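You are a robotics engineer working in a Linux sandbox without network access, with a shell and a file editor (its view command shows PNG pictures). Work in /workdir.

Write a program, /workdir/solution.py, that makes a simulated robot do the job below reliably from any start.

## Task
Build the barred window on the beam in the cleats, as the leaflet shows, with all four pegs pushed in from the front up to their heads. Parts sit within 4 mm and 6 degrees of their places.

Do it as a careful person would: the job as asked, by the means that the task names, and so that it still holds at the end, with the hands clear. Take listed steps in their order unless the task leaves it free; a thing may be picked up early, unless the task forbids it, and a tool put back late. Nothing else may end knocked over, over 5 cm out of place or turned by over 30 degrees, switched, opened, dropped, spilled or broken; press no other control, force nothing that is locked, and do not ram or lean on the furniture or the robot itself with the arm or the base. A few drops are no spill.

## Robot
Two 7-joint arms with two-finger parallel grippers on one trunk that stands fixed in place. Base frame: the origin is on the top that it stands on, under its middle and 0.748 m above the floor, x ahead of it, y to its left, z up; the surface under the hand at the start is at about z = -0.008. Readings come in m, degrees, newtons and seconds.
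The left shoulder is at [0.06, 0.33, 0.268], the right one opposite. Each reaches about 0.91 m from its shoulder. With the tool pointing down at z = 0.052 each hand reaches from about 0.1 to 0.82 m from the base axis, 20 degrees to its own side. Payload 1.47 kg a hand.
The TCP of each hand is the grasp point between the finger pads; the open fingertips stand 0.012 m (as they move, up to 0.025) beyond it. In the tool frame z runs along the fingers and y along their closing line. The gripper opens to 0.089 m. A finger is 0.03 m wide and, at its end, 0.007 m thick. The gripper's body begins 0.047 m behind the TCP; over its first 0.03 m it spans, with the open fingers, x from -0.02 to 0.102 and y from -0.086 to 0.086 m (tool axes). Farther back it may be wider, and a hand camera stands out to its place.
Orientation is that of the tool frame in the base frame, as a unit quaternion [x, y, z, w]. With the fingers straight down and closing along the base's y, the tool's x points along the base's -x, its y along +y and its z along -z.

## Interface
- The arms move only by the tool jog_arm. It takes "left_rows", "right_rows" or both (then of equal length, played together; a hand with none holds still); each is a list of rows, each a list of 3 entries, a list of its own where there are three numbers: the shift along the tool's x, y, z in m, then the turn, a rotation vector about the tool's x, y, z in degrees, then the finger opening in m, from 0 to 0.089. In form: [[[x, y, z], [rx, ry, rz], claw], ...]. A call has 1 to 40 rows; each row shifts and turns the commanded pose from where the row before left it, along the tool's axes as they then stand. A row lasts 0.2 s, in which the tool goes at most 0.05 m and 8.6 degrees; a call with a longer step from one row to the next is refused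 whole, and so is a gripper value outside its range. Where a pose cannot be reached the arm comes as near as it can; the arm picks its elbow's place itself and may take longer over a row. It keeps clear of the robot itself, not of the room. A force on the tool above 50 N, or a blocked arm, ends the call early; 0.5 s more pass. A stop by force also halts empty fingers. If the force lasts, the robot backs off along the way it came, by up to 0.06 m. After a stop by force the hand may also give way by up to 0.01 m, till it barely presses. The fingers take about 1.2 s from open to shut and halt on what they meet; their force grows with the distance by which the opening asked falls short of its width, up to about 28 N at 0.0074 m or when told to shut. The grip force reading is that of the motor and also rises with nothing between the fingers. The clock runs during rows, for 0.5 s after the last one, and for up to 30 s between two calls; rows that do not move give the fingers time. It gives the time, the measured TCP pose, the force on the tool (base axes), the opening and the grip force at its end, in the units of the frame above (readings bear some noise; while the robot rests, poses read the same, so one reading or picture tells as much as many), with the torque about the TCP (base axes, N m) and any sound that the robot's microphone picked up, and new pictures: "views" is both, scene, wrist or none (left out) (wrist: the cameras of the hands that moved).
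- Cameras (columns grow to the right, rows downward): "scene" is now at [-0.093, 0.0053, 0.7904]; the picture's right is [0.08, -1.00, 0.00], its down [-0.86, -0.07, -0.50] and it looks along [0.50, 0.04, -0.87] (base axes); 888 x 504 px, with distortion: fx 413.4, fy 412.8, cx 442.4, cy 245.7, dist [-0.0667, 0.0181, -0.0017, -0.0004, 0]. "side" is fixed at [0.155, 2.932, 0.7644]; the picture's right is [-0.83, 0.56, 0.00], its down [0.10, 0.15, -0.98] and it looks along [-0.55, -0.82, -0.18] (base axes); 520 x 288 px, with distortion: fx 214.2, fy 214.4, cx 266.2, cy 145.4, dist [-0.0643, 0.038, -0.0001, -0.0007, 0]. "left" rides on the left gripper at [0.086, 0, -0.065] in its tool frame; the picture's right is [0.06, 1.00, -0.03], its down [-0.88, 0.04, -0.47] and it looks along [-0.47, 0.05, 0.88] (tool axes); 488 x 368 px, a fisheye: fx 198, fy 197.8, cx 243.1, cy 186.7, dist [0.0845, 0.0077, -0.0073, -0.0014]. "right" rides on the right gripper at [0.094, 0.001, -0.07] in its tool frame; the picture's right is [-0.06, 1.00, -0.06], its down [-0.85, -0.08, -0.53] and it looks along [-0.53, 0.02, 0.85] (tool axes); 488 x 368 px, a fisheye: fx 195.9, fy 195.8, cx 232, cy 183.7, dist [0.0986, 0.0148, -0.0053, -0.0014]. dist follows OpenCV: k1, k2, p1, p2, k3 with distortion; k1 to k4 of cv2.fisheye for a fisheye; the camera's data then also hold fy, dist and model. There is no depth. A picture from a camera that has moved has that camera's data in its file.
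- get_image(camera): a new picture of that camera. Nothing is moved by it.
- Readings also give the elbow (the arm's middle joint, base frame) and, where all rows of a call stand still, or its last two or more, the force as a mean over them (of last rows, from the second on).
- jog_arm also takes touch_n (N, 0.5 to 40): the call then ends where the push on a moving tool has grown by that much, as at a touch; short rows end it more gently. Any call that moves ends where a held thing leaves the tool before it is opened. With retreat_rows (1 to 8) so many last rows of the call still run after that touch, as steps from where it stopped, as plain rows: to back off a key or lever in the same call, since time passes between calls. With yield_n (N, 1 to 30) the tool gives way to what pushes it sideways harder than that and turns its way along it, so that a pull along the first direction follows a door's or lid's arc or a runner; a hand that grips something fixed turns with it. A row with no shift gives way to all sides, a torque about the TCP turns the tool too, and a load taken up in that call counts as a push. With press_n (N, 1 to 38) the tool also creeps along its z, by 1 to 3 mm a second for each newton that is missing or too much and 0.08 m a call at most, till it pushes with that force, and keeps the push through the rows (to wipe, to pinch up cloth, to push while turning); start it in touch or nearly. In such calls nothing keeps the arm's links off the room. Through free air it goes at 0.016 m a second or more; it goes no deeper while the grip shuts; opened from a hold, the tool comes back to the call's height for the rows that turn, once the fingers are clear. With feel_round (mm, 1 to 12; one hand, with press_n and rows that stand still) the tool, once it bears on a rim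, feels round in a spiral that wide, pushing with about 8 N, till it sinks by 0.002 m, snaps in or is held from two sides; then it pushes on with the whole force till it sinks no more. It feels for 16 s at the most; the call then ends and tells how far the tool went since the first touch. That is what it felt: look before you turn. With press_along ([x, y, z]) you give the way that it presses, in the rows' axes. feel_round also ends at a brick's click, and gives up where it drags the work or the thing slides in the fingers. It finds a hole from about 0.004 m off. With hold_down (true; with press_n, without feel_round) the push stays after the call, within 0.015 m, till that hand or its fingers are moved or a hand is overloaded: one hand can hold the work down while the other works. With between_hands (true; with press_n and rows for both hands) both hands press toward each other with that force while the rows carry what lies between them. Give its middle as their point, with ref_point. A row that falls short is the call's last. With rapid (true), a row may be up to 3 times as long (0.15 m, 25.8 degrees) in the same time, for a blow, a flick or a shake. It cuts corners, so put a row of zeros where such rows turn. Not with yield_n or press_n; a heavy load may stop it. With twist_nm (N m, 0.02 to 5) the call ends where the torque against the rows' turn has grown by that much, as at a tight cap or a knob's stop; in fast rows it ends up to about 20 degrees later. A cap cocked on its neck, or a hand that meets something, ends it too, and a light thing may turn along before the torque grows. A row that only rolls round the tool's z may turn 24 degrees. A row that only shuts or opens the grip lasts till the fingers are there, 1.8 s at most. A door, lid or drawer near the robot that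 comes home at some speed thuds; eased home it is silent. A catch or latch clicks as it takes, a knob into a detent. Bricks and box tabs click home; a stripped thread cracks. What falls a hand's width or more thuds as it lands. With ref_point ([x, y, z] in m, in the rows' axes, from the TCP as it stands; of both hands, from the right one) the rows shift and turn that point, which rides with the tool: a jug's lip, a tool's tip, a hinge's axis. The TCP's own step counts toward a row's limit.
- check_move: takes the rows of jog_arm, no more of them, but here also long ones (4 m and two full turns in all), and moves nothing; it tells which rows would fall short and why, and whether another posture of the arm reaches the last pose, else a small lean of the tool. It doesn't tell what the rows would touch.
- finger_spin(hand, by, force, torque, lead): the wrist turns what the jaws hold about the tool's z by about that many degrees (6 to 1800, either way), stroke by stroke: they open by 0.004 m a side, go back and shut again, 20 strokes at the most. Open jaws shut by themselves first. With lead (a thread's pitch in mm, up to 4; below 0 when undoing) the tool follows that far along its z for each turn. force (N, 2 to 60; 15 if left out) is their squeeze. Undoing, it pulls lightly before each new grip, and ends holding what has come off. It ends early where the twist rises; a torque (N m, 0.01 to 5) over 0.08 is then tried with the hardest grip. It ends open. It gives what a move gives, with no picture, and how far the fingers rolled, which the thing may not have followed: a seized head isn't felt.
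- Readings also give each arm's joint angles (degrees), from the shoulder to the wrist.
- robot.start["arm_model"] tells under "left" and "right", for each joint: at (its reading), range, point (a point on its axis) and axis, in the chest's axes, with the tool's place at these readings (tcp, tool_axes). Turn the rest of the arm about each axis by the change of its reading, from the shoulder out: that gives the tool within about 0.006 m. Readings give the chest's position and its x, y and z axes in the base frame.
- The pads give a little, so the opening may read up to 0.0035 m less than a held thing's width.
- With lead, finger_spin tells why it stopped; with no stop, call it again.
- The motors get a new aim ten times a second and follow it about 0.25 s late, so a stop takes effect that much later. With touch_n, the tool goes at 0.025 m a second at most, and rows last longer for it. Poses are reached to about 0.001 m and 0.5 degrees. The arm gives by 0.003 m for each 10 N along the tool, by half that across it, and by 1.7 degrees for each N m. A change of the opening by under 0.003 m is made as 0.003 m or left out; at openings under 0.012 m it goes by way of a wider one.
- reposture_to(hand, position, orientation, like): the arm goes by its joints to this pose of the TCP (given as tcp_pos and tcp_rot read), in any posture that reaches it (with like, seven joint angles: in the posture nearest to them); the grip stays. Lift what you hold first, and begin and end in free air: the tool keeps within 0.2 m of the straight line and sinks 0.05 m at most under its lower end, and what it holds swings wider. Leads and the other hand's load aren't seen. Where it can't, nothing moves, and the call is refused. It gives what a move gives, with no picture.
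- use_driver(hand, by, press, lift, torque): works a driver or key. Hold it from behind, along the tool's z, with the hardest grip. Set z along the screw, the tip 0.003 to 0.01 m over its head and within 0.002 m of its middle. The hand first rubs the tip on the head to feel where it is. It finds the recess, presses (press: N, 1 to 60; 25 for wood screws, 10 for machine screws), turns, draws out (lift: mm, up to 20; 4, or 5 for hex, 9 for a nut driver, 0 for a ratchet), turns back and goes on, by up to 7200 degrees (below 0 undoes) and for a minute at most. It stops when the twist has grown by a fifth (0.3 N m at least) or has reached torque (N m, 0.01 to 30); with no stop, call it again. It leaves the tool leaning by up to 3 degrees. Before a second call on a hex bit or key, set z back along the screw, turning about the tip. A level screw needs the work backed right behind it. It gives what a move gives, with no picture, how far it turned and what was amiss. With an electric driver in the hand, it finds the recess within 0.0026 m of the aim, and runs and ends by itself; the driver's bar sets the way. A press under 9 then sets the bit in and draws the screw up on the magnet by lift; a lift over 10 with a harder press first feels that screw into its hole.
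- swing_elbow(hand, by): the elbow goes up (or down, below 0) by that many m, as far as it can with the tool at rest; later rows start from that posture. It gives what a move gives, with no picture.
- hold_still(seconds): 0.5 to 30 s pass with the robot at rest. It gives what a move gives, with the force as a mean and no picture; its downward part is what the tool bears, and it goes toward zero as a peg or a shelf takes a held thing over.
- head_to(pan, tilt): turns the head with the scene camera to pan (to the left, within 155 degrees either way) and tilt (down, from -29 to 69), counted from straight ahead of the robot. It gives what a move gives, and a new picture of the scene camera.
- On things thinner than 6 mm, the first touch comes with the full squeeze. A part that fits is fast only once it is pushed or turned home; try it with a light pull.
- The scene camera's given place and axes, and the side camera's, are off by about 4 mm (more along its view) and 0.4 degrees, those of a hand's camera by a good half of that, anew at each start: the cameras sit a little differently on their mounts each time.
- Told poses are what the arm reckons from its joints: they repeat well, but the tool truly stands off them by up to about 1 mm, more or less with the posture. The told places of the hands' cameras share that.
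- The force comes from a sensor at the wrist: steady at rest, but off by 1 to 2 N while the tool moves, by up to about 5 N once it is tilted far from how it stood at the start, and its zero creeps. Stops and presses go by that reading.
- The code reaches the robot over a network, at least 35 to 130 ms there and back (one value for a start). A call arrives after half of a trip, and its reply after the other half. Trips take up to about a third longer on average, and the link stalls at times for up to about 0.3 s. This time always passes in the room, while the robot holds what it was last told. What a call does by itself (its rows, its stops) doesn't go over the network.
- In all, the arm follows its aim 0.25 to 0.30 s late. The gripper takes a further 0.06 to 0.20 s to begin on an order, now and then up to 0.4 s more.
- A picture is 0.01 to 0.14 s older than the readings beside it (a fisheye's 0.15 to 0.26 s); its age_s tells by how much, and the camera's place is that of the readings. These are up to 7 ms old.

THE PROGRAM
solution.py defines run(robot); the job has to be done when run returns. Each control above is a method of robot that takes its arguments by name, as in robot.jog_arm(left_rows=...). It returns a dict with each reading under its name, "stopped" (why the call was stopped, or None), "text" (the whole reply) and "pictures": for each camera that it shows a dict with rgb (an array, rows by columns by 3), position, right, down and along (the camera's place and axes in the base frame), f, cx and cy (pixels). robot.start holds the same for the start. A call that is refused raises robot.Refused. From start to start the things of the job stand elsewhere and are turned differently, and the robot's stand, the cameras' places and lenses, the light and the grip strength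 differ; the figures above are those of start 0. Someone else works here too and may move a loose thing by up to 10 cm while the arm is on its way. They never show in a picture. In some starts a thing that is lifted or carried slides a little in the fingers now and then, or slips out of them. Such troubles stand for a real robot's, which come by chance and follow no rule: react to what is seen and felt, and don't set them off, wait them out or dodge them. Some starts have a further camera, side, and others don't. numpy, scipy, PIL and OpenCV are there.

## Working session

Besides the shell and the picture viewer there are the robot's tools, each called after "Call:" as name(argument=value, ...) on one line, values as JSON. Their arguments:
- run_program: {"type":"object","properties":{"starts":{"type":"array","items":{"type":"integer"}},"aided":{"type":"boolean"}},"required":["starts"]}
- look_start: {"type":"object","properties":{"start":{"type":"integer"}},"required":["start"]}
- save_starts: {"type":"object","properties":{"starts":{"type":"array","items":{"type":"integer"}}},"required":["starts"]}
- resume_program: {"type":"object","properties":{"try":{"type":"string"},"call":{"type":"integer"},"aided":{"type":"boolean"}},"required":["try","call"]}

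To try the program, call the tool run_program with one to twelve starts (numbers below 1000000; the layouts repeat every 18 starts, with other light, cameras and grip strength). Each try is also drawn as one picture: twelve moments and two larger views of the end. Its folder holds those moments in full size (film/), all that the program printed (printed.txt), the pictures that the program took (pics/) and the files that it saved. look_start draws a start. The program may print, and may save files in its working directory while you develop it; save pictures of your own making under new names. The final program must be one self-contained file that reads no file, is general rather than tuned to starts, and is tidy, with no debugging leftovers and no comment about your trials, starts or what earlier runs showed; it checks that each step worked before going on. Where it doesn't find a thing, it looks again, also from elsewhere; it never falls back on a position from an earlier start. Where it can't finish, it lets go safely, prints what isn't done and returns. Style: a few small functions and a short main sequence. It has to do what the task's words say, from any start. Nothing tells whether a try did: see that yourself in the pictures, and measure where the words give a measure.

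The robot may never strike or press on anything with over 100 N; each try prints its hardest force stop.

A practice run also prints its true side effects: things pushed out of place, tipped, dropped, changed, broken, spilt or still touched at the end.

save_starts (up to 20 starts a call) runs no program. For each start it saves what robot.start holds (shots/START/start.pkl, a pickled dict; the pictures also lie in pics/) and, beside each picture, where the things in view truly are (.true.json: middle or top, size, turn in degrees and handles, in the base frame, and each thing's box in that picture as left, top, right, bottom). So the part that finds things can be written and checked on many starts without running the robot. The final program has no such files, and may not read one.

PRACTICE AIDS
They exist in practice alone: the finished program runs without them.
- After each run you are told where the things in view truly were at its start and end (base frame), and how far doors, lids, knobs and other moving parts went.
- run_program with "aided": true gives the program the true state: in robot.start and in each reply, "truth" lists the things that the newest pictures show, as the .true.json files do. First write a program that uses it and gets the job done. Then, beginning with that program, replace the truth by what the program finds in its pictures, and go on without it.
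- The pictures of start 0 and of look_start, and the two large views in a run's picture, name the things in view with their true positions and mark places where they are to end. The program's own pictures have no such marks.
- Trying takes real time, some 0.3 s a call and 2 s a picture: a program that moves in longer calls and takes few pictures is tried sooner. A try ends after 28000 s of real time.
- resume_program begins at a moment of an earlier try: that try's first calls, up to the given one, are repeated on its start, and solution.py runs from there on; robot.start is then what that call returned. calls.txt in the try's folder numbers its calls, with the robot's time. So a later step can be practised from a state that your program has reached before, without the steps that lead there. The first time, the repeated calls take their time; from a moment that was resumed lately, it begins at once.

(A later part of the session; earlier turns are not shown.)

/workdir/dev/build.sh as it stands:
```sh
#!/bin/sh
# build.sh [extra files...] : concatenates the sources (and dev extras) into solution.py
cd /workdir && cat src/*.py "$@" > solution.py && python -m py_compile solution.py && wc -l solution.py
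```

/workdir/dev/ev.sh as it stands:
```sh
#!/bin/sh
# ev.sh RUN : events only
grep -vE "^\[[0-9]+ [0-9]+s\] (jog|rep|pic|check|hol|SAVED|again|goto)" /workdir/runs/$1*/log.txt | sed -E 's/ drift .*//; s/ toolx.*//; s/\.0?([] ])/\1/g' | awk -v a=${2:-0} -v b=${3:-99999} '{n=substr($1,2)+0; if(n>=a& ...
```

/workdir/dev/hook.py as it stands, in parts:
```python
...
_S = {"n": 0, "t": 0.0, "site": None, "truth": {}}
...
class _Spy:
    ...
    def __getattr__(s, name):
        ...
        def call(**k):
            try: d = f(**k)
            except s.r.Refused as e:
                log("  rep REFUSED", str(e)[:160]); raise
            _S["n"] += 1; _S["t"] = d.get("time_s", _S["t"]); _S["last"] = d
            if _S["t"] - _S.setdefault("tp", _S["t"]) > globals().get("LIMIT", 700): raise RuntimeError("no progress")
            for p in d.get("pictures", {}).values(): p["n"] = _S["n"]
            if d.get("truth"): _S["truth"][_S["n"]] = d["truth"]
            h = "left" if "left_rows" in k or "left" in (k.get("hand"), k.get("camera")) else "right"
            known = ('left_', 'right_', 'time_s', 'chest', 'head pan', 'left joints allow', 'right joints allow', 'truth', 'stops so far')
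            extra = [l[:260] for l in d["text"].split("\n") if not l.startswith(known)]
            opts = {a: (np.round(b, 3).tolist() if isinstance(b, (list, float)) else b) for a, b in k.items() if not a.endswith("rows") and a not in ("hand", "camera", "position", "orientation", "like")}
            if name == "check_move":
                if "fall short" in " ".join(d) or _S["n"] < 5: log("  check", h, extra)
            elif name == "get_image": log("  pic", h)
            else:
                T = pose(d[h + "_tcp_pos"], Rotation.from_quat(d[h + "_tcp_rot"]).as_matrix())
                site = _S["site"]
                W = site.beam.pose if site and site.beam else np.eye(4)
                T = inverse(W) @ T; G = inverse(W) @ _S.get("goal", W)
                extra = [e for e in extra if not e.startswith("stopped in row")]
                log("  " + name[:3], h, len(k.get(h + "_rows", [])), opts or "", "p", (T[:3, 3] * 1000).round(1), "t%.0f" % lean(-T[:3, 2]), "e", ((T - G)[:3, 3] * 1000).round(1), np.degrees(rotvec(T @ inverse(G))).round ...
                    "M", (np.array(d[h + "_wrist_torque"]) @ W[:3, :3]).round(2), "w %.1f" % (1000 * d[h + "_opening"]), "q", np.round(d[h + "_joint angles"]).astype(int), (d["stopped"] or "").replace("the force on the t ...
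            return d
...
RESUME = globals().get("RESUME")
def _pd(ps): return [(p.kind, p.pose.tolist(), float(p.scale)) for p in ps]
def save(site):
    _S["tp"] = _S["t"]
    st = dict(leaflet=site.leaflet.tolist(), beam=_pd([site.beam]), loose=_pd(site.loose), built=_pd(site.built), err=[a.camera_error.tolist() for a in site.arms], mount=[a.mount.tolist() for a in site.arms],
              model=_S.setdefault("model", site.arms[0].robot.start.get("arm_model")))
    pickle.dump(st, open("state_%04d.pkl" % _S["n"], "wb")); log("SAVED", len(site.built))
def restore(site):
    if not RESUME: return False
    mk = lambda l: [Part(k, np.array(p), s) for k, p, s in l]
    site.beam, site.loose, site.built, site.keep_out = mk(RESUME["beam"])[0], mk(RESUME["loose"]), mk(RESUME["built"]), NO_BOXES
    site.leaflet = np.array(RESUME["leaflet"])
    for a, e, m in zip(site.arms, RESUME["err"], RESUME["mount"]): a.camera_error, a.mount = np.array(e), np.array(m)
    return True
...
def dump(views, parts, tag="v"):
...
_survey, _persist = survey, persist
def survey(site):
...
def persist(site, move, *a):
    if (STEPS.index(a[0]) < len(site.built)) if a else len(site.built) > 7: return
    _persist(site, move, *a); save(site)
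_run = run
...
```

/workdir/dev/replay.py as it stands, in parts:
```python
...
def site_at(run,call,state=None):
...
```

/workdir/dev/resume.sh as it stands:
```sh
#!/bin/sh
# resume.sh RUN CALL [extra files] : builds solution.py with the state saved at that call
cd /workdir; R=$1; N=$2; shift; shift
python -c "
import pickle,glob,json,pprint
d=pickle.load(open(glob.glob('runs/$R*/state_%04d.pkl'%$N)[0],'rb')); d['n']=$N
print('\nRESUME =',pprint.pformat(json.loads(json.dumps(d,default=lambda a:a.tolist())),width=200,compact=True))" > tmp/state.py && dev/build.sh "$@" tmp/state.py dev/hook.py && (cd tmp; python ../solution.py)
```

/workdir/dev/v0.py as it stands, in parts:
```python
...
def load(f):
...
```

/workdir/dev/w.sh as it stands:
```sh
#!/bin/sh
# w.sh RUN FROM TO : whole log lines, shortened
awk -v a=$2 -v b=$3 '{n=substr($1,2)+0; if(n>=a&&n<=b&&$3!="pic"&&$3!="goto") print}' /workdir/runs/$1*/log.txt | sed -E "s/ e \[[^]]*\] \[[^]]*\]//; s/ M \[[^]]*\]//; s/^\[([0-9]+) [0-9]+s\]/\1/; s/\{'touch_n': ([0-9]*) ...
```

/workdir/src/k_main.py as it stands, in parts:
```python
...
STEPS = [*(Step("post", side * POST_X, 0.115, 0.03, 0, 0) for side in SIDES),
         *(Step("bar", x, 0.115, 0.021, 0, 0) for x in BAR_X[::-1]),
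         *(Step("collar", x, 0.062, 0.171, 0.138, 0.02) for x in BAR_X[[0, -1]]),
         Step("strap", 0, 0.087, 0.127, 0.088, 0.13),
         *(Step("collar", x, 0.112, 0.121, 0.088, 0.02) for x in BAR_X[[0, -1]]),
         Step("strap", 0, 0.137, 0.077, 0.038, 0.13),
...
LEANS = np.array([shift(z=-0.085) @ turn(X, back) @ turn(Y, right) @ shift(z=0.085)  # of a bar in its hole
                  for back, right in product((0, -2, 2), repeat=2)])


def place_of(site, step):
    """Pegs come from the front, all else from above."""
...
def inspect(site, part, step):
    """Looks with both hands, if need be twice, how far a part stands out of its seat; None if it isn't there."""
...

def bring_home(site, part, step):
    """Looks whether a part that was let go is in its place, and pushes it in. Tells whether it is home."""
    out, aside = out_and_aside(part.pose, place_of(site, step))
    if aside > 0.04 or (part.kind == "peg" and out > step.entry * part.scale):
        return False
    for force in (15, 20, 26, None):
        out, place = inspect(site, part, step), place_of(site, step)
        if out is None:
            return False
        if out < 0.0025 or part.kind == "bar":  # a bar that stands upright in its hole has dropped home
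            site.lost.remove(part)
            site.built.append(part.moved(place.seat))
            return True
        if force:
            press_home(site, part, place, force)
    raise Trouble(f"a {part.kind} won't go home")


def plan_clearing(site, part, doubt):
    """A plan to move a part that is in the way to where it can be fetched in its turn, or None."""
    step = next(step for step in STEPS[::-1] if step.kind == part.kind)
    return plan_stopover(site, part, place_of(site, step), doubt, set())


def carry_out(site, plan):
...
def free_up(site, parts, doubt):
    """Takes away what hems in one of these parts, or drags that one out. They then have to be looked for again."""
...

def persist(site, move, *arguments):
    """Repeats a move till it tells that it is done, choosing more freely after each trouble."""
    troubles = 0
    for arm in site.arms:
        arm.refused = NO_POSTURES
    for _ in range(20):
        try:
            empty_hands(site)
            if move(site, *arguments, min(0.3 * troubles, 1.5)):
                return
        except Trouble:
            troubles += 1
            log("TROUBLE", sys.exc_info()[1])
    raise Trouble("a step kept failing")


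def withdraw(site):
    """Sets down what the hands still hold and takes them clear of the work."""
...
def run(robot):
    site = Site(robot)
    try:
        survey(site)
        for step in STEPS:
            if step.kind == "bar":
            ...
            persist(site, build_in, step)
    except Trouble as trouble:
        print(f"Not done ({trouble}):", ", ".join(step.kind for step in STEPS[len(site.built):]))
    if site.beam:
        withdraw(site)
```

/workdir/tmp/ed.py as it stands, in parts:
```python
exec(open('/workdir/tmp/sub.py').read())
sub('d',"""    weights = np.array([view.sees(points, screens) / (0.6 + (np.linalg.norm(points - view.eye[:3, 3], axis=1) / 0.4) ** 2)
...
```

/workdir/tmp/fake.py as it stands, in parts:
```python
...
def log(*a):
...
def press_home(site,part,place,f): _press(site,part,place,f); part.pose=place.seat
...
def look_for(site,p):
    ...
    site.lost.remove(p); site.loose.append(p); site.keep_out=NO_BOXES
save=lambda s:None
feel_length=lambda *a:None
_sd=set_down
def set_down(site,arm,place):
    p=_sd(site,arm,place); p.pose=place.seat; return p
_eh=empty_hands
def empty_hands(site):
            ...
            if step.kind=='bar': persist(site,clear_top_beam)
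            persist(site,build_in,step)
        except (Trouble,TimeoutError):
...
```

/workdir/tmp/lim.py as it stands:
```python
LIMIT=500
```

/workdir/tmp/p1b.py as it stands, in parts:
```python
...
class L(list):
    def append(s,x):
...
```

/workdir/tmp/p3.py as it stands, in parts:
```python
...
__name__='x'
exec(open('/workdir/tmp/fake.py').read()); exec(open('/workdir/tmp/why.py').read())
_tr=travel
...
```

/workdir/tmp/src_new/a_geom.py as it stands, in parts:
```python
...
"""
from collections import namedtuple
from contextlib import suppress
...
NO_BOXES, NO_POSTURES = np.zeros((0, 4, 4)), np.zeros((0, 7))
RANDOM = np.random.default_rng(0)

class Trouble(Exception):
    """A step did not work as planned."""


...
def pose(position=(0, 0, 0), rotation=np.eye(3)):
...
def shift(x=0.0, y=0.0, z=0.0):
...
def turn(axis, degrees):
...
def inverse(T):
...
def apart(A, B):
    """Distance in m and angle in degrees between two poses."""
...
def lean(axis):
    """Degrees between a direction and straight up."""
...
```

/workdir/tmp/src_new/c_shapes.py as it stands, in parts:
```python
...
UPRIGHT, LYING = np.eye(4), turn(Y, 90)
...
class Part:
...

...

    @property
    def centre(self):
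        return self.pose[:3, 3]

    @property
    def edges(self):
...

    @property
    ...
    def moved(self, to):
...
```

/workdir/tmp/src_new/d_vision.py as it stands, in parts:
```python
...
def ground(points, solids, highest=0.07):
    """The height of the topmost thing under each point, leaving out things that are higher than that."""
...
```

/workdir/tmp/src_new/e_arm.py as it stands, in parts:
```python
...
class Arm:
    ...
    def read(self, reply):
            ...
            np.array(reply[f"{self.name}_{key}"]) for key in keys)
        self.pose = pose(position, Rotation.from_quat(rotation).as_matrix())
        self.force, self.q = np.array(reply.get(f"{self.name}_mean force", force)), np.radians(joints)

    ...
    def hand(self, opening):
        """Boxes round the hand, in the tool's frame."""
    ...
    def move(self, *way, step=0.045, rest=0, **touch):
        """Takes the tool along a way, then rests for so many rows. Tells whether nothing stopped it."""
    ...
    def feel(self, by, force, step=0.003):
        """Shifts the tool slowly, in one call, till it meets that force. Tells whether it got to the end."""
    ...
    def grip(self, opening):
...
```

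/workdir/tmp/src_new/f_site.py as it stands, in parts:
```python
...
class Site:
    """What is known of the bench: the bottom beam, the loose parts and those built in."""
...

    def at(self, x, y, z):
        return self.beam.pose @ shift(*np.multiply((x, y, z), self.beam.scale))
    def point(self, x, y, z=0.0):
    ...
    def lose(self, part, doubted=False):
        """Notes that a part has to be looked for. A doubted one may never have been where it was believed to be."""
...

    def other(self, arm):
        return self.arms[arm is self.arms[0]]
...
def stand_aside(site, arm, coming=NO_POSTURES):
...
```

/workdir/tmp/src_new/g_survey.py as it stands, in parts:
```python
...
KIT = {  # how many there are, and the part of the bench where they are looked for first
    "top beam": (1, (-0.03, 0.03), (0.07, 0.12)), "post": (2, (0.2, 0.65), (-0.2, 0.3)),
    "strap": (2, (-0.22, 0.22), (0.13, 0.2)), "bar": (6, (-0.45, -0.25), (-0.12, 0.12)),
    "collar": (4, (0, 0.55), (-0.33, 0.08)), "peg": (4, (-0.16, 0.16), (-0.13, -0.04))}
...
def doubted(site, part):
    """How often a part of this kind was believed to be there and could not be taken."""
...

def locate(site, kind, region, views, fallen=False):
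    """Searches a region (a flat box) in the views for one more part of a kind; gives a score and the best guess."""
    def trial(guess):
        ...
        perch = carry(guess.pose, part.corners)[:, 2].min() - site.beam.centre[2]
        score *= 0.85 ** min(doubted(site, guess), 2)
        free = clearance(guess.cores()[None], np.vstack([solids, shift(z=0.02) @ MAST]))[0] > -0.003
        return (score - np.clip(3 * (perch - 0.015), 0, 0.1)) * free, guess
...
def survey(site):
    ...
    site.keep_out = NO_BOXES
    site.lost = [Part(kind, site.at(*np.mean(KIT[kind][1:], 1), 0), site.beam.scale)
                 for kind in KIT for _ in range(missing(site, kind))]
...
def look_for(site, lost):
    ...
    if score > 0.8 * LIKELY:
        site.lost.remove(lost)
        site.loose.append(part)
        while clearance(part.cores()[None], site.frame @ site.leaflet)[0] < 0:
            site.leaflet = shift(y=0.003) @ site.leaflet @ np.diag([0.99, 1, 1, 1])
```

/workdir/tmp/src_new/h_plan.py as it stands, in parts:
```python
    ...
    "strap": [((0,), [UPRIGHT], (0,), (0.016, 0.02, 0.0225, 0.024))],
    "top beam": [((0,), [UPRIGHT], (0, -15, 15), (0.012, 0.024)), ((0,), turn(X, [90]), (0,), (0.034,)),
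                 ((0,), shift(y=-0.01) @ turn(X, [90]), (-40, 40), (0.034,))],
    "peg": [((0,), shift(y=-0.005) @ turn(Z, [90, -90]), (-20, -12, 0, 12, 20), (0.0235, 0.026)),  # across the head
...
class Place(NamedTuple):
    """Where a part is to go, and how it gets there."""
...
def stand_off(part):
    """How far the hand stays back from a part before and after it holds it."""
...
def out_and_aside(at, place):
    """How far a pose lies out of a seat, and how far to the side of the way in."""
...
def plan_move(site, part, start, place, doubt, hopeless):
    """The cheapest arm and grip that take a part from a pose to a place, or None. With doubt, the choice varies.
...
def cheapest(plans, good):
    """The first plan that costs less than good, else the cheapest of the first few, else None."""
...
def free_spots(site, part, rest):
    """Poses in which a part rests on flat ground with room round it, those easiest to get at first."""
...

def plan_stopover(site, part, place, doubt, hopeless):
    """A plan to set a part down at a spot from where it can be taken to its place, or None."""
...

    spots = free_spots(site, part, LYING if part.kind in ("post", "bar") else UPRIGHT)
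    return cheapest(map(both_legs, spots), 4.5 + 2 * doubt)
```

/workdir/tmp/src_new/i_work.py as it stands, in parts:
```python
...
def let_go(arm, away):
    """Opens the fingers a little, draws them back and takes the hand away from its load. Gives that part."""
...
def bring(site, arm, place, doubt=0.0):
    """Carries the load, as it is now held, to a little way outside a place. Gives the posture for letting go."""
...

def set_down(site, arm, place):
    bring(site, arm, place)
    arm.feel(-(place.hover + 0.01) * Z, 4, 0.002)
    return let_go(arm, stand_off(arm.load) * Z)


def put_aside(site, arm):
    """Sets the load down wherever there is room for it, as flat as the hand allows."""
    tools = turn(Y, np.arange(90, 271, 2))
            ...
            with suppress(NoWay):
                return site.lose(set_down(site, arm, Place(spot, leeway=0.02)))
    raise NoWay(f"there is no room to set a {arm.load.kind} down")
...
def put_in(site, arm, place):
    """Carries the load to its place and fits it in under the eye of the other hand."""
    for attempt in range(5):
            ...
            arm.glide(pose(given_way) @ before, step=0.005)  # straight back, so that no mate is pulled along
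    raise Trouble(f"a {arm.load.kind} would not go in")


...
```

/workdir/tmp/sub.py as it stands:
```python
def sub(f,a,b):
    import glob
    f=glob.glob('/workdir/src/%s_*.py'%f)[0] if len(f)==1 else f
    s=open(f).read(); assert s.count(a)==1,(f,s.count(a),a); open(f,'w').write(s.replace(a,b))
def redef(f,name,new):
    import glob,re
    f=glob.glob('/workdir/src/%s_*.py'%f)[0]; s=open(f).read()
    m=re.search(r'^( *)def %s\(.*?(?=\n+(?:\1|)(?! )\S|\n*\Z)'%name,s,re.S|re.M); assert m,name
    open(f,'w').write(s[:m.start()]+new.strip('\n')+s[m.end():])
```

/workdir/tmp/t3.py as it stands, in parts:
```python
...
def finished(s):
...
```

```bash
cd /workdir && python - <<'E'
exec(open('/workdir/tmp/sub.py').read())
sub('a','from collections import namedtuple','from collections import Counter, namedtuple')
sub('a','''class Trouble(Exception):
    """A step did not work as planned."""
''','''class Failure(Exception):
    """The job can't be finished."""


class Trouble(Failure):
    """A step did not work as planned, and may be tried again."""
''')
sub('h','''                 ((0,), shift(y=-0.01) @ turn(X, [90]), (-40, 40), (0.034,))],''','''                 ((0,), shift(y=-0.01) @ turn(X, [90]), (-40, 40), (0.034,)), ((0,), turn(X, [180]), (0,), (0.033,))],''')
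sub('h','''    spots = free_spots(site, part, LYING if part.kind in ("post", "bar") else UPRIGHT)
''','''    if part.kind == "top beam" and lean(part.pose[:3, 2]) > 135:
        return plan_tipping(site, part, doubt, hopeless)
    spots = free_spots(site, part, LYING if part.kind in ("post", "bar") else UPRIGHT)
''')
sub('h','''def plan_stopover(''','''def plan_tipping(site, part, doubt, hopeless):
    """A plan to set a beam that lies on its back down on one edge, so that it tips onto its side; or None."""
    places = [Place(spot, leeway=0.009) for spot in free_spots(site, part, turn(X, RANDOM.uniform(116, 121)))]
    return cheapest((plan_move(site, part, part.pose, place, doubt, hopeless) for place in places), 0)


def plan_stopover(''')
redef('i','set_down','''def set_down(site, arm, place):
    """Lets the load go where it touches the ground. At a place with leeway it falls, and has to be looked for."""
    bring(site, arm, place)
    arm.feel(-(place.hover + 0.01) * Z, 4, 0.002)
    part = let_go(arm, stand_off(arm.load) * Z)
    if place.leeway:
        site.lose(part)
''')
sub('i','return site.lose(set_down(site, arm, Place(spot, leeway=0.02)))','return set_down(site, arm, Place(spot, leeway=0.02))')
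sub('i','''    """Carries the load to its place and fits it in under the eye of the other hand."""''','''    """Carries the load to its place and fits it in under the eye of the other hand. One that won't go in is kept."""''')
sub('i','''    raise Trouble(f"a {arm.load.kind} would not go in")
''','')
sub('f','''    def other(self, arm):''','''    def find(self, lost, part):
        self.lost.remove(lost)
        self.loose.append(part)

    def other(self, arm):''')
sub('g','''        site.lost.remove(lost)
        site.loose.append(part)
''','''        site.find(lost, part)
''')
sub('g','''        score *= 0.85 ** min(doubted(site, guess), 2)
''','''        score = score * 0.85 ** min(doubted(site, guess), 2) + 0.18 * expected(site, guess)
''')
sub('g','''def locate(site''','''def expected(site, part):
    """Whether a part of this kind that is being looked for was let go right there."""
    return any(old.kind == part.kind and old not in site.doubted and apart(old.pose, part.pose)[0] < 0.03
               for old in site.lost)


def locate(site''')
sub('g','site.at(*np.mean(KIT[kind][1:], 1), 0)','site.at(*np.mean(KIT[kind][1:], 1), 0.3)')
redef('k','bring_home','''def bring_home(site, part, step):
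    """Looks whether a part that was let go is in its place, and pushes it in. Tells whether it is home.

    A bar drops home by itself. One that has come to lean in its hole counts as loose, and is set in anew.
    """
    out, aside = out_and_aside(part.pose, place_of(site, step))
    if aside > 0.04 or (part.kind == "peg" and out > step.entry * part.scale):
        return False
    for force in (15, 20, 26, None):
        out, place = inspect(site, part, step), place_of(site, step)
        if out is None:
            return False
        if part.kind == "bar" and lean(part.pose[:3, 2]) > 2.6:
            site.find(part, part)
            return False
        if part.kind == "bar" or out < 0.0025:
            site.lost.remove(part)
            site.built.insert(STEPS.index(step), part.moved(place.seat))
            return True
        if force:
            press_home(site, part, place, force)
    raise Trouble(f"a {part.kind} won't go home")
''')
redef('k','build_in','''def check_mates(site, place):
    """Makes sure once more of those mates at a place onto which nothing has been built."""
    covered = [mate for step in STEPS[:len(site.built)] for mate in place_of(site, step).mates]
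    for step, part in zip(STEPS, list(site.built)):
        if part in place.mates and part not in covered:
            site.built.remove(part)
            site.lost.append(part)
            persist(site, build_in, step)


def plan_fetching(site, parts, place, doubt):
    """A plan that takes one of the parts to a place, or to a stopover on the way there; or None."""
    hopeless = set()
    plan = cheapest((plan_move(site, part, part.pose, place, doubt, hopeless) for part in parts), 2 + doubt)
    if plan and plan.cost < 4 + 2 * doubt:
        return plan
    stopover = cheapest((plan_stopover(site, part, place, doubt, hopeless) for part in parts), np.inf)
    return cheapest([plan, stopover], 0)


def build_in(site, step, doubt):
    """One move toward having a part in its place. Tells whether it is in."""
    for part in [part for part in site.lost[::-1] if part.kind == step.kind]:
        if bring_home(site, part, step):
            return True
        if part in site.lost:
            look_for(site, part)
    place = place_of(site, step)
    distances = {part: apart(part.pose, place.seat)[0] for part in site.loose if part.kind == step.kind}
    parts = [part for part in distances if distances[part] < 0.015] or sorted(distances, key=distances.get)
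    if not (plan := plan_fetching(site, parts, place, doubt)):
        free_up(site, parts, doubt)
        raise Trouble(f"no {step.kind} can be gripped")
    carry_out(site, plan)
    if plan.arm.load:
        empty_hands(site)
        check_mates(site, place)
        raise Trouble(f"a {step.kind} would not go in")
    return False
''')
redef('k','persist','''def persist(site, move, *arguments):
    """Repeats a move till it tells that it is done, choosing more freely after each trouble."""
    troubles = 0
    for arm in site.arms:
        arm.refused = NO_POSTURES
    for _ in range(20):
        try:
            empty_hands(site)
            if troubles > 1:  # one arm may stand in the other's way
                stand_aside(site, RANDOM.choice(site.arms))
            if move(site, *arguments, min(0.3 * troubles, 1.5)):
                return
        except Trouble:
            troubles += 1
            log("TROUBLE", sys.exc_info()[1])
    raise Failure("a step kept failing")
''')
sub('k','''    except Trouble as trouble:
        print(f"Not done ({trouble}):", ", ".join(step.kind for step in STEPS[len(site.built):]))''','''    except Failure as failure:
        left_over = Counter(step.kind for step in STEPS) - Counter(part.kind for part in site.built)
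        print(f"Not done ({failure}):", ", ".join(left_over.elements()))''')
sub('/workdir/dev/hook.py','''    if (STEPS.index(a[0]) < len(site.built)) if a else len(site.built) > 7: return
    _persist(site, move, *a); save(site)''','''    if _S.get("in"): _S["tp"] = _S["t"]; return _persist(site, move, *a)
    if (STEPS.index(a[0]) < len(site.built)) if a else len(site.built) > 7: return
    _S["in"] = 1; _persist(site, move, *a); save(site); _S["in"] = 0
    if len(site.built) == globals().get("UPTO"): raise RuntimeError("far enough")''')
sub('/workdir/dev/hook.py','''    site.leaflet = np.array(RESUME["leaflet"])
''','''    site.leaflet = np.array(RESUME["leaflet"]); site.lost = mk(RESUME.get("lost", []))
''')
sub('/workdir/dev/hook.py','''loose=_pd(site.loose), built''','''loose=_pd(site.loose), lost=_pd(site.lost), built''')
sub('/workdir/dev/hook.py','"LIMIT", 700','"LIMIT", 900')
sub('/workdir/tmp/fake.py','p=_sd(site,arm,place); p.pose=place.seat; return p','p=arm.load; _sd(site,arm,place); p.pose=place.seat')
E
awk 'length>120 && !/^ *(log|note|dump)\(/ {print FILENAME": "FNR}' src/*.py
cat > tmp/tip.py <<'E'
exec(open('/workdir/dev/replay.py').read())
st=pickle.load(open('/workdir/runs/042_start127/state_1006.pkl','rb'))
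D=pickle.load(open('/workdir/runs/042_start127/l_1096.pkl','rb'))
st['loose']=[p for p in st['loose'] if p[0]!='top beam']+D['parts']
pickle.dump(st,open('/workdir/runs/042_start127/state_1096.pkl','wb'))
site=site_at('042_start127',1096); part=site.loose[-1]; W=inverse(site.beam.pose)
for k in range(3):
    t=time.time(); p=plan_fetching(site,[part],place_of(site,STEPS[14]),0.3)
    print(time.time()-t, p and (p.cost,p.arm.name,(W@p.place.seat)[:3,2:].T,np.degrees(p.q_give).round()))
    side=pose(p.place.seat[:3,3]*(1,1,0)+site.point(0,0,0.017)*Z,p.place.seat[:3,:3])@turn(X,90-lean(p.place.seat[:3,2]))
    q=plan_move(site,part,side,place_of(site,STEPS[14]),0.3,set()); print('   onward',q and (q.cost,q.arm.name,q.grip.penalty,(W@q.place.seat@q.give)[:3,2]))
E
python tmp/tip.py
```

```text
0.76932692527771 (np.float64(4.563878825700622), 'left', array([[ 0.7838,  0.3619, -0.5046],
       [-0.5713, -0.1371,  0.0218]]), array([-95.,  54.,   1.,  75.,  19., 107., -72.]))
   onward (np.float64(3.8724421092717614), 'left', 2.2666666666666666, array([ 0.6428, -0.766 , -0.    ]))
0.9553260803222656 (np.float64(4.816149759839874), 'left', array([[ 0.8753, -0.0445, -0.4815],
       [-0.5032,  0.0235,  0.0217]]), array([-69.,  57.,   1.,  71.,  18., 110., -73.]))
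   onward (np.float64(3.949415520225015), 'left', 2.2666666666666666, array([ 0.6428, -0.766 , -0.    ]))
1.5439562797546387 NoneTraceback (most recent call last):
  File "/workdir/tmp/tip.py", line 10, in <module>
    side=pose(p.place.seat[:3,3]*(1,1,0)+site.point(0,0,0.017)*Z,p.place.seat[:3,:3])@turn(X,90-lean(p.place.seat[:3,2]))
              ^^^^^^^
AttributeError: 'NoneType' object has no attribute 'place'
```

```bash
cd /workdir && sed -i 's/Place(spot, leeway=0.009)/Place(spot, leeway=0.016)/' src/h_plan.py && echo "UPTO=15" > tmp/lim.py && dev/resume.sh 042_start127 1096 tmp/lim.py
```

```text
2166 solution.py
```

Call:
resume_program(try="042_start127", call=1096, aided=true)

```text
start 127: the program ran to its end; ended at 8362 s after 5018 calls; force stops 0; side effects: none; picture: runs/043_start127/film.png
truly, at the start (base frame, m): teak window post middle [0.471, -0.131, 0.022], turned -158.0 degrees; teak window post middle [0.347, -0.284, 0.013], turned -72.0 degrees; grey window bar middle [0.209, 0.535, 0.1], turned 138.0 degrees; grey window bar middle [0.271, 0.536, 0.1], turned 149.0 degrees; grey window bar middle [0.334, 0.537, 0.1], turned -171.0 degrees; grey window bar middle [0.21, 0.468, 0.1], turned 156.0 degrees; grey window bar middle [0.272, 0.469, 0.1], turned -47.0 degrees; grey window bar middle [0.335, 0.47, 0.1], turned 96.0 degrees; black bar collar middle [0.198, -0.049, 0.025], turned 160.0 degrees; black bar collar middle [0.082, -0.033, 0.017], turned 142.0 degrees; black tie strap middle [0.435, 0.317, 0.021], turned 87.0 degrees; black bar collar middle [0.179, -0.242, 0.025], turned 72.0 degrees; black bar collar middle [0.265, -0.187, 0.025], turned 132.0 degrees; black tie strap middle [0.441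, 0.024, 0.021], turned -90.0 degrees; teak top beam middle [0.375, 0.17, 0.023], turned 86.0 degrees; bamboo peg middle [0.202, 0.255, 0.012], turned -102.0 degrees
truly, at the end (base frame, m): teak window post middle [0.275, 0.324, 0.115], turned 91.0 degrees; teak window post middle [0.279, 0.007, 0.115], turned -89.0 degrees; grey window bar middle [0.412, 0.2, 0.01], turned -170.0 degrees; grey window bar middle [0.281, 0.181, 0.114], turned 76.0 degrees; grey window bar middle [0.156, 0.21, 0.01], turned -71.0 degrees; grey window bar middle [0.274, 0.099, 0.114], turned 166.0 degrees; grey window bar middle [0.395, 0.052, 0.023], turned -101.0 degrees; grey window bar middle [0.281, 0.14, 0.114], turned 106.0 degrees; black bar collar middle [0.269, 0.275, 0.064], turned 89.0 degrees; black bar collar middle [0.221, 0.027, 0.013], turned -40.0 degrees; black tie strap middle [0.279, 0.163, 0.068], turned 87.0 degrees; black bar collar middle [0.362, 0.287, 0.013], turned 96.0 degrees; black bar collar middle [0.216, 0.099, 0.017], turned 61.0 degrees; black tie strap middle [0.443, 0.024, 0.021], turned -91.0 degrees; teak top beam middle [0.223, 0.189, 0.082], turned 30.0 degrees; bamboo peg middle [0.202, 0.254, 0.012], turned -102.0 degrees
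Not done (a step kept failing): top beam, peg, peg, peg, peg
built 14 calls 6114 robot 8362s real 14253s cpu 483s
```

```bash
cd /workdir; dev/ev.sh 043_start127 0 1700 | grep -v -e NOWAY | sed -E 's/^\[([0-9]+) [0-9]+s\]/\1/; s/([[ -])0\./\1./g' | cut -c1-130 | head -60
```

```text
1099 PLAN top beam left cost 4.3 from [-.719 -.019 .01] to [-.476 -.127 .022] tilts 0 60
1105 take top beam .11 [1.3 .3 -.1] .2
1105 TROUBLE a top beam is no longer where it was
1117 locate top beam .52 [.011 .008 1 -.695 -.121 .01]
1128 locate top beam .61 [.008 .007 1 -.696 -.12 .01]
1128 PLAN top beam left cost .8 from [-.696 -.12 .01] to [0 -0 .202] tilts 1 0
1132 take top beam .76 [1.7 .9 -.2] .0
1148 sight top beam .75 [] dhold [1.5 .4 2.3] [.4 .7 .2]
1151 sight top beam .89 [] dhold [.3 .1 -.3] [.1 -0 -0]
1213 out 22.5 of 29 goal 0 15
1228 sight top beam .76 [] dhold [-.6 .7 -.3] [.8 2.5 -0]
1231 sight top beam .87 [] dhold [0 -.1 .5] [.2 .1 -.1]
1258 out 19.4 of 29 goal 0 16
1273 sight top beam .84 [] dhold [0 .3 .2] [-.4 -.1 0]
1276 sight top beam .87 [] dhold [-.1 -.1 .5] [.2 -0 0]
1303 out 18.5 of 29 goal 0 17
1318 sight top beam .81 [] dhold [-1.1 -.6 -1.8] [-1.6 -.4 -.4]
1321 sight top beam .81 [] dhold [1 -.5 1.2] [.2 -.3 .2]
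1348 out 19.2 of 29 goal 0 18
1362 sight top beam .83 [] dhold [1 -0 -.6] [1 .3 .1]
1365 sight top beam .84 [] dhold [.5 .6 .4] [-.4 -.1 -.2]
1392 out 18.7 of 29 goal 0 19
1417 SEEN post .72 [-.2 -.2 -.2] [-0 .1 -.1]
1427 SEEN post .25 [-.8 2.3 24.7] [.7 -.3 4.5]
1434 SEEN post .28 [-.7 -3.2 23.4] [1 -.9 4]
1449 locate post .67 [.748 .652 .121 .198 .099 .034]
1469 locate post .6 [.747 .653 .12 .198 .099 .034]
1469 PLAN post left cost 1.9 from [.198 .099 .034] to [.159 0 .111] tilts 24 60
1479 take post .65 [-.6 .1 .3] .1
1492 sight post .64 [] dhold [.4 1.6 -.1] [-.4 .5 -.2]
1495 sight post .71 [] dhold [-.1 -.2 -0] [-.2 0 .2]
1498 out -.8 of 29 goal 0 15
1507 SEEN post .79 [-.3 -.4 .2] [-.3 -.1 .6]
1507 TROUBLE a top beam would not go in
1530 locate top beam .8 [.002 -.001 1 -.517 -.006 .01]
1542 locate top beam .95 [.002 .002 1 -.517 -.006 .01]
1542 PLAN top beam left cost 1 from [-.517 -.006 .01] to [0 -0 .202] tilts 0 0
1549 take top beam .65 [-1 -.6 .1] .1
1563 sight top beam .86 [] dhold [1 .5 -1.4] [-.8 .1 .1]
1566 sight top beam .84 [] dhold [0 -0 .8] [-.2 -0 -0]
1593 out 19.3 of 29 goal 0 15
1608 sight top beam .86 [] dhold [-.5 -.2 -.7] [.2 .2 .1]
1611 sight top beam .85 [] dhold [-.1 .1 .5] [-.1 0 -0]
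1638 out 19.5 of 29 goal 0 16
1652 sight top beam .87 [] dhold [.8 0 .7] [.8 0 -.1]
1655 sight top beam .91 [] dhold [-.3 .2 -.3] [.2 .2 -0]
1682 out 19.2 of 29 goal 0 17
1697 sight top beam .87 [] dhold [-.1 -.6 -1] [.2 -0 -.1]
1700 sight top beam .84 [] dhold [-.1 .5 1.2] [-.2 .2 .1]
```

```bash
cd /workdir && python - <<'E'
exec(open('/workdir/tmp/sub.py').read())
sub('e','''        self.pose = pose(position, Rotation.from_quat(rotation).as_matrix())
''','''        self.pose, self.time = pose(position, Rotation.from_quat(rotation).as_matrix()), reply["time_s"]
''')
sub('f','''    def at(self, x, y, z):''','''    @property
    def time(self):
        return max(arm.time for arm in self.arms)

    def at(self, x, y, z):''')
redef('k','persist','''def persist(site, move, *arguments):
    """Repeats a move till it tells that it is done, choosing more freely after each trouble."""
    troubles, deadline = 0, site.time + PATIENCE
    for arm in site.arms:
        arm.refused = NO_POSTURES
    while troubles < 20 and site.time < deadline:
        try:
            empty_hands(site)
            if troubles > 1:  # one arm may stand in the other's way
                stand_aside(site, RANDOM.choice(site.arms))
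            if move(site, *arguments, min(0.3 * troubles, 1.5)):
                return
        except Trouble:
            troubles += 1
            log("TROUBLE", sys.exc_info()[1])
    raise Failure("a step kept failing")
''')
sub('k','''product((0, -2, 2), repeat=2)])
''','''product((0, -2, 2), repeat=2)])
PATIENCE = 1300  # seconds after which a step is given up
''')
sub('/workdir/dev/hook.py','''if _S.get("in"): _S["tp"] = _S["t"]; return''','''if _S.get("in"): return''')
sub('/workdir/tmp/fake.py','save=lambda s:None','save=lambda s:None\nArm.time=0')
E
grep -c "left the tool" runs/042*/log.txt | tr '\n' ' '; grep SAVED runs/042_start120/log.txt | tail -7 | tr '\n' ' '; grep SAVED runs/042_start125/log.txt | tr '\n' ' '
cat > tmp/probe_tip.py <<'E'

UPTO=15; LIMIT=420
def run(robot):
    site = Site(robot); survey(site)
    part = [p for p in site.loose if p.kind == "top beam"][0]
    part.pose = part.pose @ turn(X, 180)
    carry_out(site, plan_fetching(site, [part], place_of(site, STEPS[14]), 0.3))
    persist(site, build_in, STEPS[14])
E
n=$(grep "SAVED 14" runs/042_start120/log.txt | sed -E 's/\[([0-9]+).*/\1/'); echo; echo $n; dev/resume.sh 042_start120 $n tmp/probe_tip.py
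```

```text
runs/042_start118/log.txt:0 runs/042_start120/log.txt:0 runs/042_start122/log.txt:1 runs/042_start123/log.txt:0 runs/042_start124/log.txt:2 runs/042_start125/log.txt:0 runs/042_start127/log.txt:5 runs/042_start129/log.txt:0 runs/042_start130/log.txt:2 runs/042_start133/log.txt:2 runs/042_start134/log.txt:4 runs/042_start135/log.txt:1 [749 1154s] SAVED 13 [792 1217s] SAVED 14 [835 1273s] SAVED 15 [950 1404s] SAVED 16 [1044 1522s] SAVED 17 [1144 1639s] SAVED 18 [1247 1764s] SAVED 19 [85 107s] SAVED 0 [122 196s] SAVED 1 [178 281s] SAVED 2 [201 331s] SAVED 2 [242 396s] SAVED 3 [242 396s] SAVED 3 [290 466s] SAVED 4 [290 466s] SAVED 4 [333 530s] SAVED 5 [333 530s] SAVED 5 [374 591s] SAVED 6 [374 591s] SAVED 6 [424 661s] SAVED 7 [424 661s] SAVED 7 [467 729s] SAVED 8 [514 826s] SAVED 9 [598 942s] SAVED 10 
792
2177 solution.py
```

Call:
resume_program(try="042_start120", call=792)

```text
start 120: the program ran to its end; ended at 1233 s after 15 calls; force stops 0; side effects: none; picture: runs/044_start120/film.png
truly, at the start (base frame, m): teak window post middle [0.423, -0.196, 0.102], turned -6.0 degrees; teak window post middle [0.561, -0.289, 0.017], turned 109.0 degrees; grey window bar middle [0.185, 0.395, 0.097], turned 31.0 degrees; grey window bar middle [0.247, 0.409, 0.097], turned 9.0 degrees; grey window bar middle [0.309, 0.422, 0.097], turned -34.0 degrees; grey window bar middle [0.199, 0.329, 0.097], turned 77.0 degrees; grey window bar middle [0.261, 0.342, 0.097], turned 57.0 degrees; grey window bar middle [0.323, 0.355, 0.097], turned -174.0 degrees; black bar collar middle [0.294, -0.26, 0.021], turned -47.0 degrees; black bar collar middle [0.26, -0.103, 0.021], turned 91.0 degrees; black tie strap middle [0.451, 0.22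, 0.016], turned 108.0 degrees; black bar collar middle [0.16, -0.373, 0.012], turned 17.0 degrees; black bar collar middle [0.406, -0.361, 0.021], turned 139.0 degrees; black tie strap middle [0.515, -0.066, 0.016], turned -75.0 degrees; teak top beam middle [0.424, 0.051, 0.019], turned 100.0 degrees; bamboo peg middle [0.222, 0.118, 0.007], turned -83.0 degrees
truly, at the end (base frame, m): teak window post middle [0.292, 0.199, 0.112], turned 103.0 degrees; teak window post middle [0.36, -0.115, 0.112], turned 102.0 degrees; grey window bar middle [0.313, 0.104, 0.111], turned 45.0 degrees; grey window bar middle [0.322, 0.063, 0.111], turned -51.0 degrees; grey window bar middle [0.304, 0.145, 0.111], turned -138.0 degrees; grey window bar middle [0.34, -0.019, 0.111], turned 116.0 degrees; grey window bar middle [0.349, -0.06, 0.111], turned -21.0 degrees; grey window bar middle [0.331, 0.022, 0.111], turned -175.0 degrees; black bar collar middle [0.348, -0.06, 0.06], turned -95.0 degrees; black bar collar middle [0.303, 0.144, 0.06], turned -173.0 degrees; black tie strap middle [0.327, 0.043, 0.133], turned 102.0 degrees; black bar collar middle [0.349, -0.06, 0.109], turned 92.0 degrees; black bar collar middle [0.304, 0.145, 0.109], turned 145.0 degrees; black tie strap middle [0.327, 0.042, 0.084], turned -78.0 degrees; teak top beam middle [0.22, 0.677, 0.01], turned -175.0 degrees; bamboo peg middle [0.222, 0.118, 0.007], turned -83.0 degrees
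  take(site, plan)
    ~~~~^^^^^^^^^^^^
  File "solution.py", line 1483, in take
    raise Trouble(f"a {part.kind} is no longer where it was")
<run_path>.Trouble: a top beam is no longer where it was

built 14 calls 807 robot 1233s real 13s cpu 2s
```

```bash
cd /workdir; cat > dev/e.sh <<'E'
#!/bin/sh
/workdir/dev/ev.sh $1 ${2:-0} ${3:-99999} | grep -v -e NOWAY | sed -E 's/^\[([0-9]+) [0-9]+s\]/\1/; s/([[ -])0\./\1./g' | cut -c1-130
E
chmod +x dev/e.sh; dev/e.sh 044_start120 | head -30
python - <<'E'
import pickle,numpy as np
st=pickle.load(open('/workdir/runs/042_start125/state_0424.pkl','rb'))
st['lost']=[st['built'].pop()]
pickle.dump(st,open('/workdir/runs/042_start125/state_0411.pkl','wb'))
E
echo "UPTO=8; LIMIT=300" > tmp/lim.py; dev/resume.sh 042_start125 411 tmp/lim.py
```

```text
795 PLAN top beam left cost 4.4 from [-.643 .03 .011] to [-.548 .15 .022] tilts 0 60
807 take top beam .29 [.9 .6 -.4] .1
807 Traceback (most recent call last): File "solution.py", line 2174, in run try: _run(spy) ~~~~^^^^^ File "solution.py", 
2170 solution.py
```

Call:
resume_program(try="042_start125", call=411)

```text
start 125: the program ran to its end; ended at 795 s after 102 calls; force stops 0; side effects: none; picture: runs/045_start125/film.png
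truly, at the start (base frame, m): teak window post middle [0.412, -0.175, 0.024], turned 81.0 degrees; teak window post middle [0.273, -0.295, 0.022], turned -19.0 degrees; grey window bar middle [0.29, 0.606, 0.1], turned -106.0 degrees; grey window bar middle [0.351, 0.601, 0.1], turned 83.0 degrees; grey window bar middle [0.411, 0.597, 0.1], turned -96.0 degrees; grey window bar middle [0.285, 0.541, 0.1], turned -84.0 degrees; grey window bar middle [0.346, 0.536, 0.1], turned 50.0 degrees; grey window bar middle [0.406, 0.531, 0.1], turned 66.0 degrees; black bar collar middle [0.121, 0.069, 0.019], turned 102.0 degrees; black bar collar middle [0.058, 0.227, 0.019], turned -43.0 degrees; black tie strap middle [0.492, 0.375, 0.023], turned -74.0 degrees; black bar collar middle [0.148, -0.13, 0.019], turned -34.0 degrees; black bar collar middle [0.266, -0.129, 0.028], turned -78.0 degrees; black tie strap middle [0.465, 0.09, 0.023], turned 82.0 degrees; teak top beam middle [0.4, 0.24, 0.026], turned 90.0 degrees; bamboo peg middle [0.26, 0.329, 0.015], turned -126.0 degrees
truly, at the end (base frame, m): teak window post middle [0.335, 0.396, 0.114], turned 86.0 degrees; teak window post middle [0.311, 0.089, 0.114], turned 86.0 degrees; grey window bar middle [0.331, 0.343, 0.114], turned 163.0 degrees; grey window bar middle [0.324, 0.262, 0.114], turned 10.0 degrees; grey window bar middle [0.327, 0.303, 0.114], turned -110.0 degrees; grey window bar middle [0.321, 0.223, 0.114], turned -83.0 degrees; grey window bar middle [0.315, 0.143, 0.114], turned 7.0 degrees; grey window bar middle [0.318, 0.183, 0.114], turned 67.0 degrees; black bar collar middle [0.121, 0.069, 0.019], turned 102.0 degrees; black tie strap middle [0.492, 0.375, 0.023], turned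 -74.0 degrees; black bar collar middle [0.266, -0.129, 0.028], turned -78.0 degrees; black tie strap middle [0.465, 0.09, 0.023], turned 82.0 degrees; teak top beam middle [0.45, -0.237, 0.017], turned 6.0 degrees; bamboo peg middle [0.26, 0.329, 0.015], turned -126.0 degrees; bamboo peg middle [0.257, 0.284, 0.015], turned -71.0 degrees; bamboo peg middle [0.246, 0.233, 0.015], turned -113.0 degrees
in persist
    if len(site.built) == globals().get("UPTO"): raise RuntimeError("far enough")
                                                 ^^^^^^^^^^^^^^^^^^^^^^^^^^^^^^^^
RuntimeError: far enough

built 8 calls 513 robot 794s real 143s cpu 12s
```

```bash
cd /workdir; dev/e.sh 045_start125 | head -20
```

```text
420 SEEN bar .78 [4.8 -1.5 -1.6] [1.2 3.1 -0]
427 SEEN bar .82 [4 -2.6 -1.1] [1.7 3 .1]
427 PLAN bar left cost .6 from [-.056 -.003 .106] to [-.06 -0 .107] tilts 3 0
437 take bar .41 [.1 -.5 .1] .8
448 sight bar .65 [] dhold [-.2 .5 -.3] [-.2 .1 -0]
450 length .1
454 sight bar .7 [] dhold [.8 -.2 -1.1] [.2 -.3 -0]
457 out -.1 of 20 goal 0 7
468 SEEN bar .79 [.2 -.8 .2] [.2 .3 -0]
468 PLAN bar left cost .5 from [-.36 -.061 .094] to [-.1 0 .107] tilts 0 0
476 take bar .42 [-.4 -.7 -.2] .1
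493 sight bar .81 [] dhold [-1.1 .7 -0] [.2 .4 -0]
495 length -.1
499 sight bar .79 [] dhold [.9 -.4 -.6] [-.1 -.3 -0]
502 out -.8 of 20 goal 0 7
513 SEEN bar .84 [.5 -1.2 -1.5] [.1 .1 0]
513 Traceback (most recent call last): File "solution.py", line 2167, in run try: _run(spy) ~~~~^^^^^ File "solution.py", l
```

```bash
cd /workdir && cat > tmp/probe_tip.py <<'E'

UPTO=15; LIMIT=420
def run(robot):
    site = Site(robot); survey(site)
    part = [p for p in site.loose if p.kind == "top beam"][0]
    part.pose = part.pose @ turn(X, 180)
    plan = plan_fetching(site, [part], place_of(site, STEPS[14]), 0.3)
    part.pose = part.pose @ turn(X, 180)
    carry_out(site, plan._replace(take=turn(X, 180) @ plan.take))
    persist(site, build_in, STEPS[14])
E
dev/resume.sh 042_start120 792 tmp/probe_tip.py
```

```text
2179 solution.py
```

Call:
resume_program(try="042_start120", call=792)

```text
start 120: the program ran to its end; ended at 1645 s after 296 calls; force stops 0; side effects: win sill tipped; picture: runs/046_start120/film.png
truly, at the start (base frame, m): teak window post middle [0.423, -0.196, 0.102], turned -6.0 degrees; teak window post middle [0.561, -0.289, 0.017], turned 109.0 degrees; grey window bar middle [0.185, 0.395, 0.097], turned 31.0 degrees; grey window bar middle [0.247, 0.409, 0.097], turned 9.0 degrees; grey window bar middle [0.309, 0.422, 0.097], turned -34.0 degrees; grey window bar middle [0.199, 0.329, 0.097], turned 77.0 degrees; grey window bar middle [0.261, 0.342, 0.097], turned 57.0 degrees; grey window bar middle [0.323, 0.355, 0.097], turned -174.0 degrees; black bar collar middle [0.294, -0.26, 0.021], turned -47.0 degrees; black bar collar middle [0.26, -0.103, 0.021], turned 91.0 degrees; black tie strap middle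 [0.451, 0.22, 0.016], turned 108.0 degrees; black bar collar middle [0.16, -0.373, 0.012], turned 17.0 degrees; black bar collar middle [0.406, -0.361, 0.021], turned 139.0 degrees; black tie strap middle [0.515, -0.066, 0.016], turned -75.0 degrees; teak top beam middle [0.424, 0.051, 0.019], turned 100.0 degrees; bamboo peg middle [0.222, 0.118, 0.007], turned -83.0 degrees
truly, at the end (base frame, m): teak window post middle [0.163, 0.213, 0.04], turned 107.0 degrees; teak window post middle [0.25, -0.099, 0.027], turned 109.0 degrees; grey window bar middle [0.19, 0.116, 0.029], turned 123.0 degrees; grey window bar middle [0.207, 0.077, 0.03], turned -74.0 degrees; grey window bar middle [0.179, 0.157, 0.03], turned -24.0 degrees; grey window bar middle [0.226, -0.004, 0.03], turned 107.0 degrees; grey window bar middle [0.238, -0.044, 0.029], turned -78.0 degrees; grey window bar middle [0.218, 0.039, 0.029], turned 72.0 degrees; black bar collar middle [0.283, -0.028, 0.034], turned -71.0 degrees; black bar collar middle [0.205, 0.166, 0.036], turned 81.0 degrees; black tie strap middle [0.174, 0.045, 0.022], turned 112.0 degrees; black bar collar middle [0.236, -0.044, 0.028], turned 111.0 degrees; black bar collar middle [0.158, 0.151, 0.024], turned 98.0 degrees; black tie strap middle [0.221, 0.061, 0.031], turned -68.0 degrees; teak top beam middle [0.105, 0.021, 0.017], turned -70.0 degrees; bamboo peg middle [0.222, 0.118, 0.007], turned -83.0 degrees
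globals().get("LIMIT", 900): raise RuntimeError("no progress")
                                                                             ^^^^^^^^^^^^^^^^^^^^^^^^^^^^^^^^^
RuntimeError: no progress

built 14 calls 1087 robot 1645s real 441s cpu 68s
```

```bash
cd /workdir; dev/e.sh 046_start120 | head -30
```

```text
795 PLAN top beam left cost 4.4 from [-.643 .03 .011] to [-.548 .15 .022] tilts 0 60
807 take top beam .79 [.8 .5 -.3] .1
831 locate top beam 1.06 [-.955 -.295 -0 -.562 .145 .015]
845 locate top beam 1 [-.955 -.295 -.003 -.563 .146 .015]
845 PLAN top beam left cost 4.3 from [-.563 .146 .015] to [-0 -0 .205] tilts 40 90
851 take top beam .74 [-1 0 -.2] .1
870 sight top beam .77 [] dhold [1.3 1.5 -.5] [.4 -4.8 .3]
870 TROUBLE the top beam can't be brought to its place as it is held
883 TROUBLE ASTRAY
907 locate top beam 1.1 [.997 .081 -0 -.509 .177 .015]
921 locate top beam 1.06 [.997 .081 -.001 -.509 .177 .015]
921 PLAN top beam left cost 4.3 from [-.509 .177 .015] to [-0 -0 .205] tilts 40 90
926 take top beam .79 [0 -0 -.1] .1
942 sight top beam .87 [] dhold [.2 1.2 -.5] [.3 -.3 .1]
945 sight top beam .86 [] dhold [.1 0 -0] [-0 -0 0]
952 out 1.1 of 29 goal 0 15
965 SEEN top beam .3 [-.2 -.2 4.8] [-1.8 -.9 -1.1]
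972 SEEN top beam .26 [-1.2 1.6 13.9] [3.6 -.2 -.4]
989 locate top beam .69 [.136 -.985 -.106 -.027 -.22 .017]
1004 locate top beam .7 [.136 -.985 -.105 -.026 -.22 .017]
1004 PUSH right .5 [[.04 1 -0] [-.17 .01 -.98]]
1018 TROUBLE no top beam can be gripped
1039 locate top beam .56 [.134 -.985 -.107 -.026 -.22 .017]
1051 locate top beam .58 [.135 -.985 -.104 -.026 -.221 .017]
1051 PUSH left 0 [[.29 .96 -0] [.17 -.05 -.98]]
1057 TROUBLE no top beam can be gripped
1071 locate top beam .46 [.135 -.985 -.104 -.026 -.22 .017]
1085 locate top beam .5 [.136 -.985 -.106 -.026 -.22 .017]
1085 locate top beam .47 [-.136 .985 .105 -.027 -.22 .017]
1087 Traceback (most recent call last): File "solution.py", line 2176, in run try: _run(spy) ~~~~^^^^^ File "solution.py",
```

```bash
cd /workdir && dev/w.sh 046_start120 952 958 170; python - <<'E'
exec(open('/workdir/tmp/sub.py').read())
sub('h','''    "top beam": [((0,), [UPRIGHT], (0, -15, 15), (0.012, 0.024)), ((0,), turn(X, [90]), (0,), (0.034,)),
                 ((0,), shift(y=-0.01) @ turn(X, [90]), (-40, 40), (0.034,)), ((0,), turn(X, [180]), (0,), (0.033,))],''','''    "top beam": [((0,), [UPRIGHT], (0, -15, 15), (0.012, 0.024)),
                 ((0,), turn(X, [90]), (0,), (0.038,)), ((0,), turn(X, [180]), (0,), (0.033,))],  # to tip it over''')
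redef('h','plan_tipping','''def overturned(part):
    """By how many quarter turns a top beam lies the wrong way up."""
    return round(lean(part.pose[:3, 2]) / 90) * (part.kind == "top beam")


def plan_tipping(site, part, doubt, hopeless):
    """A plan to set an overturned beam down on one edge, so that it tips onto its next face; or None."""
    spots = free_spots(site, part, turn(X, 90 * overturned(part) - RANDOM.uniform(58, 63)))
    return cheapest((plan_move(site, part, part.pose, Place(spot, leeway=0.016), doubt, hopeless) for spot in spots), 0)
''')
sub('h','if part.kind == "top beam" and lean(part.pose[:3, 2]) > 135:','if overturned(part):')
sub('k','''    hopeless = set()
    plan = cheapest((plan_move(site, part, part.pose, place, doubt, hopeless) for part in parts), 2 + doubt)''','''    hopeless, ready = set(), [part for part in parts if not overturned(part)]
    plan = cheapest((plan_move(site, part, part.pose, place, doubt, hopeless) for part in ready), 2 + doubt)''')
E
dev/resume.sh 042_start120 792 tmp/probe_tip.py
```

```text
952 jog l 1 T40 p [-21.1 36.2 204.6] t90 F [-.2 .1 -2.9] w 38.8 q [14 25 -9 122 64 110 -62]
952 out 1.1 of 29 goal 0 15
953 jog l 1 p [-21.1 36.2 204.7] t90 F [-.4 .5 -.] w 46.4 q [14 25 -9 122 64 110 -62]
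954 jog l 10 p [-29.2 44.2 254.9] t90 F [4.2 -2.2 -27.6] w 51.1 q [12 18 -9 122 64 112 -56]
956 jog l 3 p [-29.7 46.7 390.2] t90 F [-.4 .6 -.4] w 46.4 q [11 5 -9 118 70 120 -38] ['heard: thud']
957 jog l 1 p [-29. 43.8 380.4] t90 F [-.4 .4 -.1] w 46.4 q [11 6 -9 119 69 119 -40]
958 rep l 0 p [-62.1 -100.1 380.8] t41 F [-.7 .5 -.2] w 46.4 q [75 -61 4 149 -30 68 -120]
2184 solution.py
```

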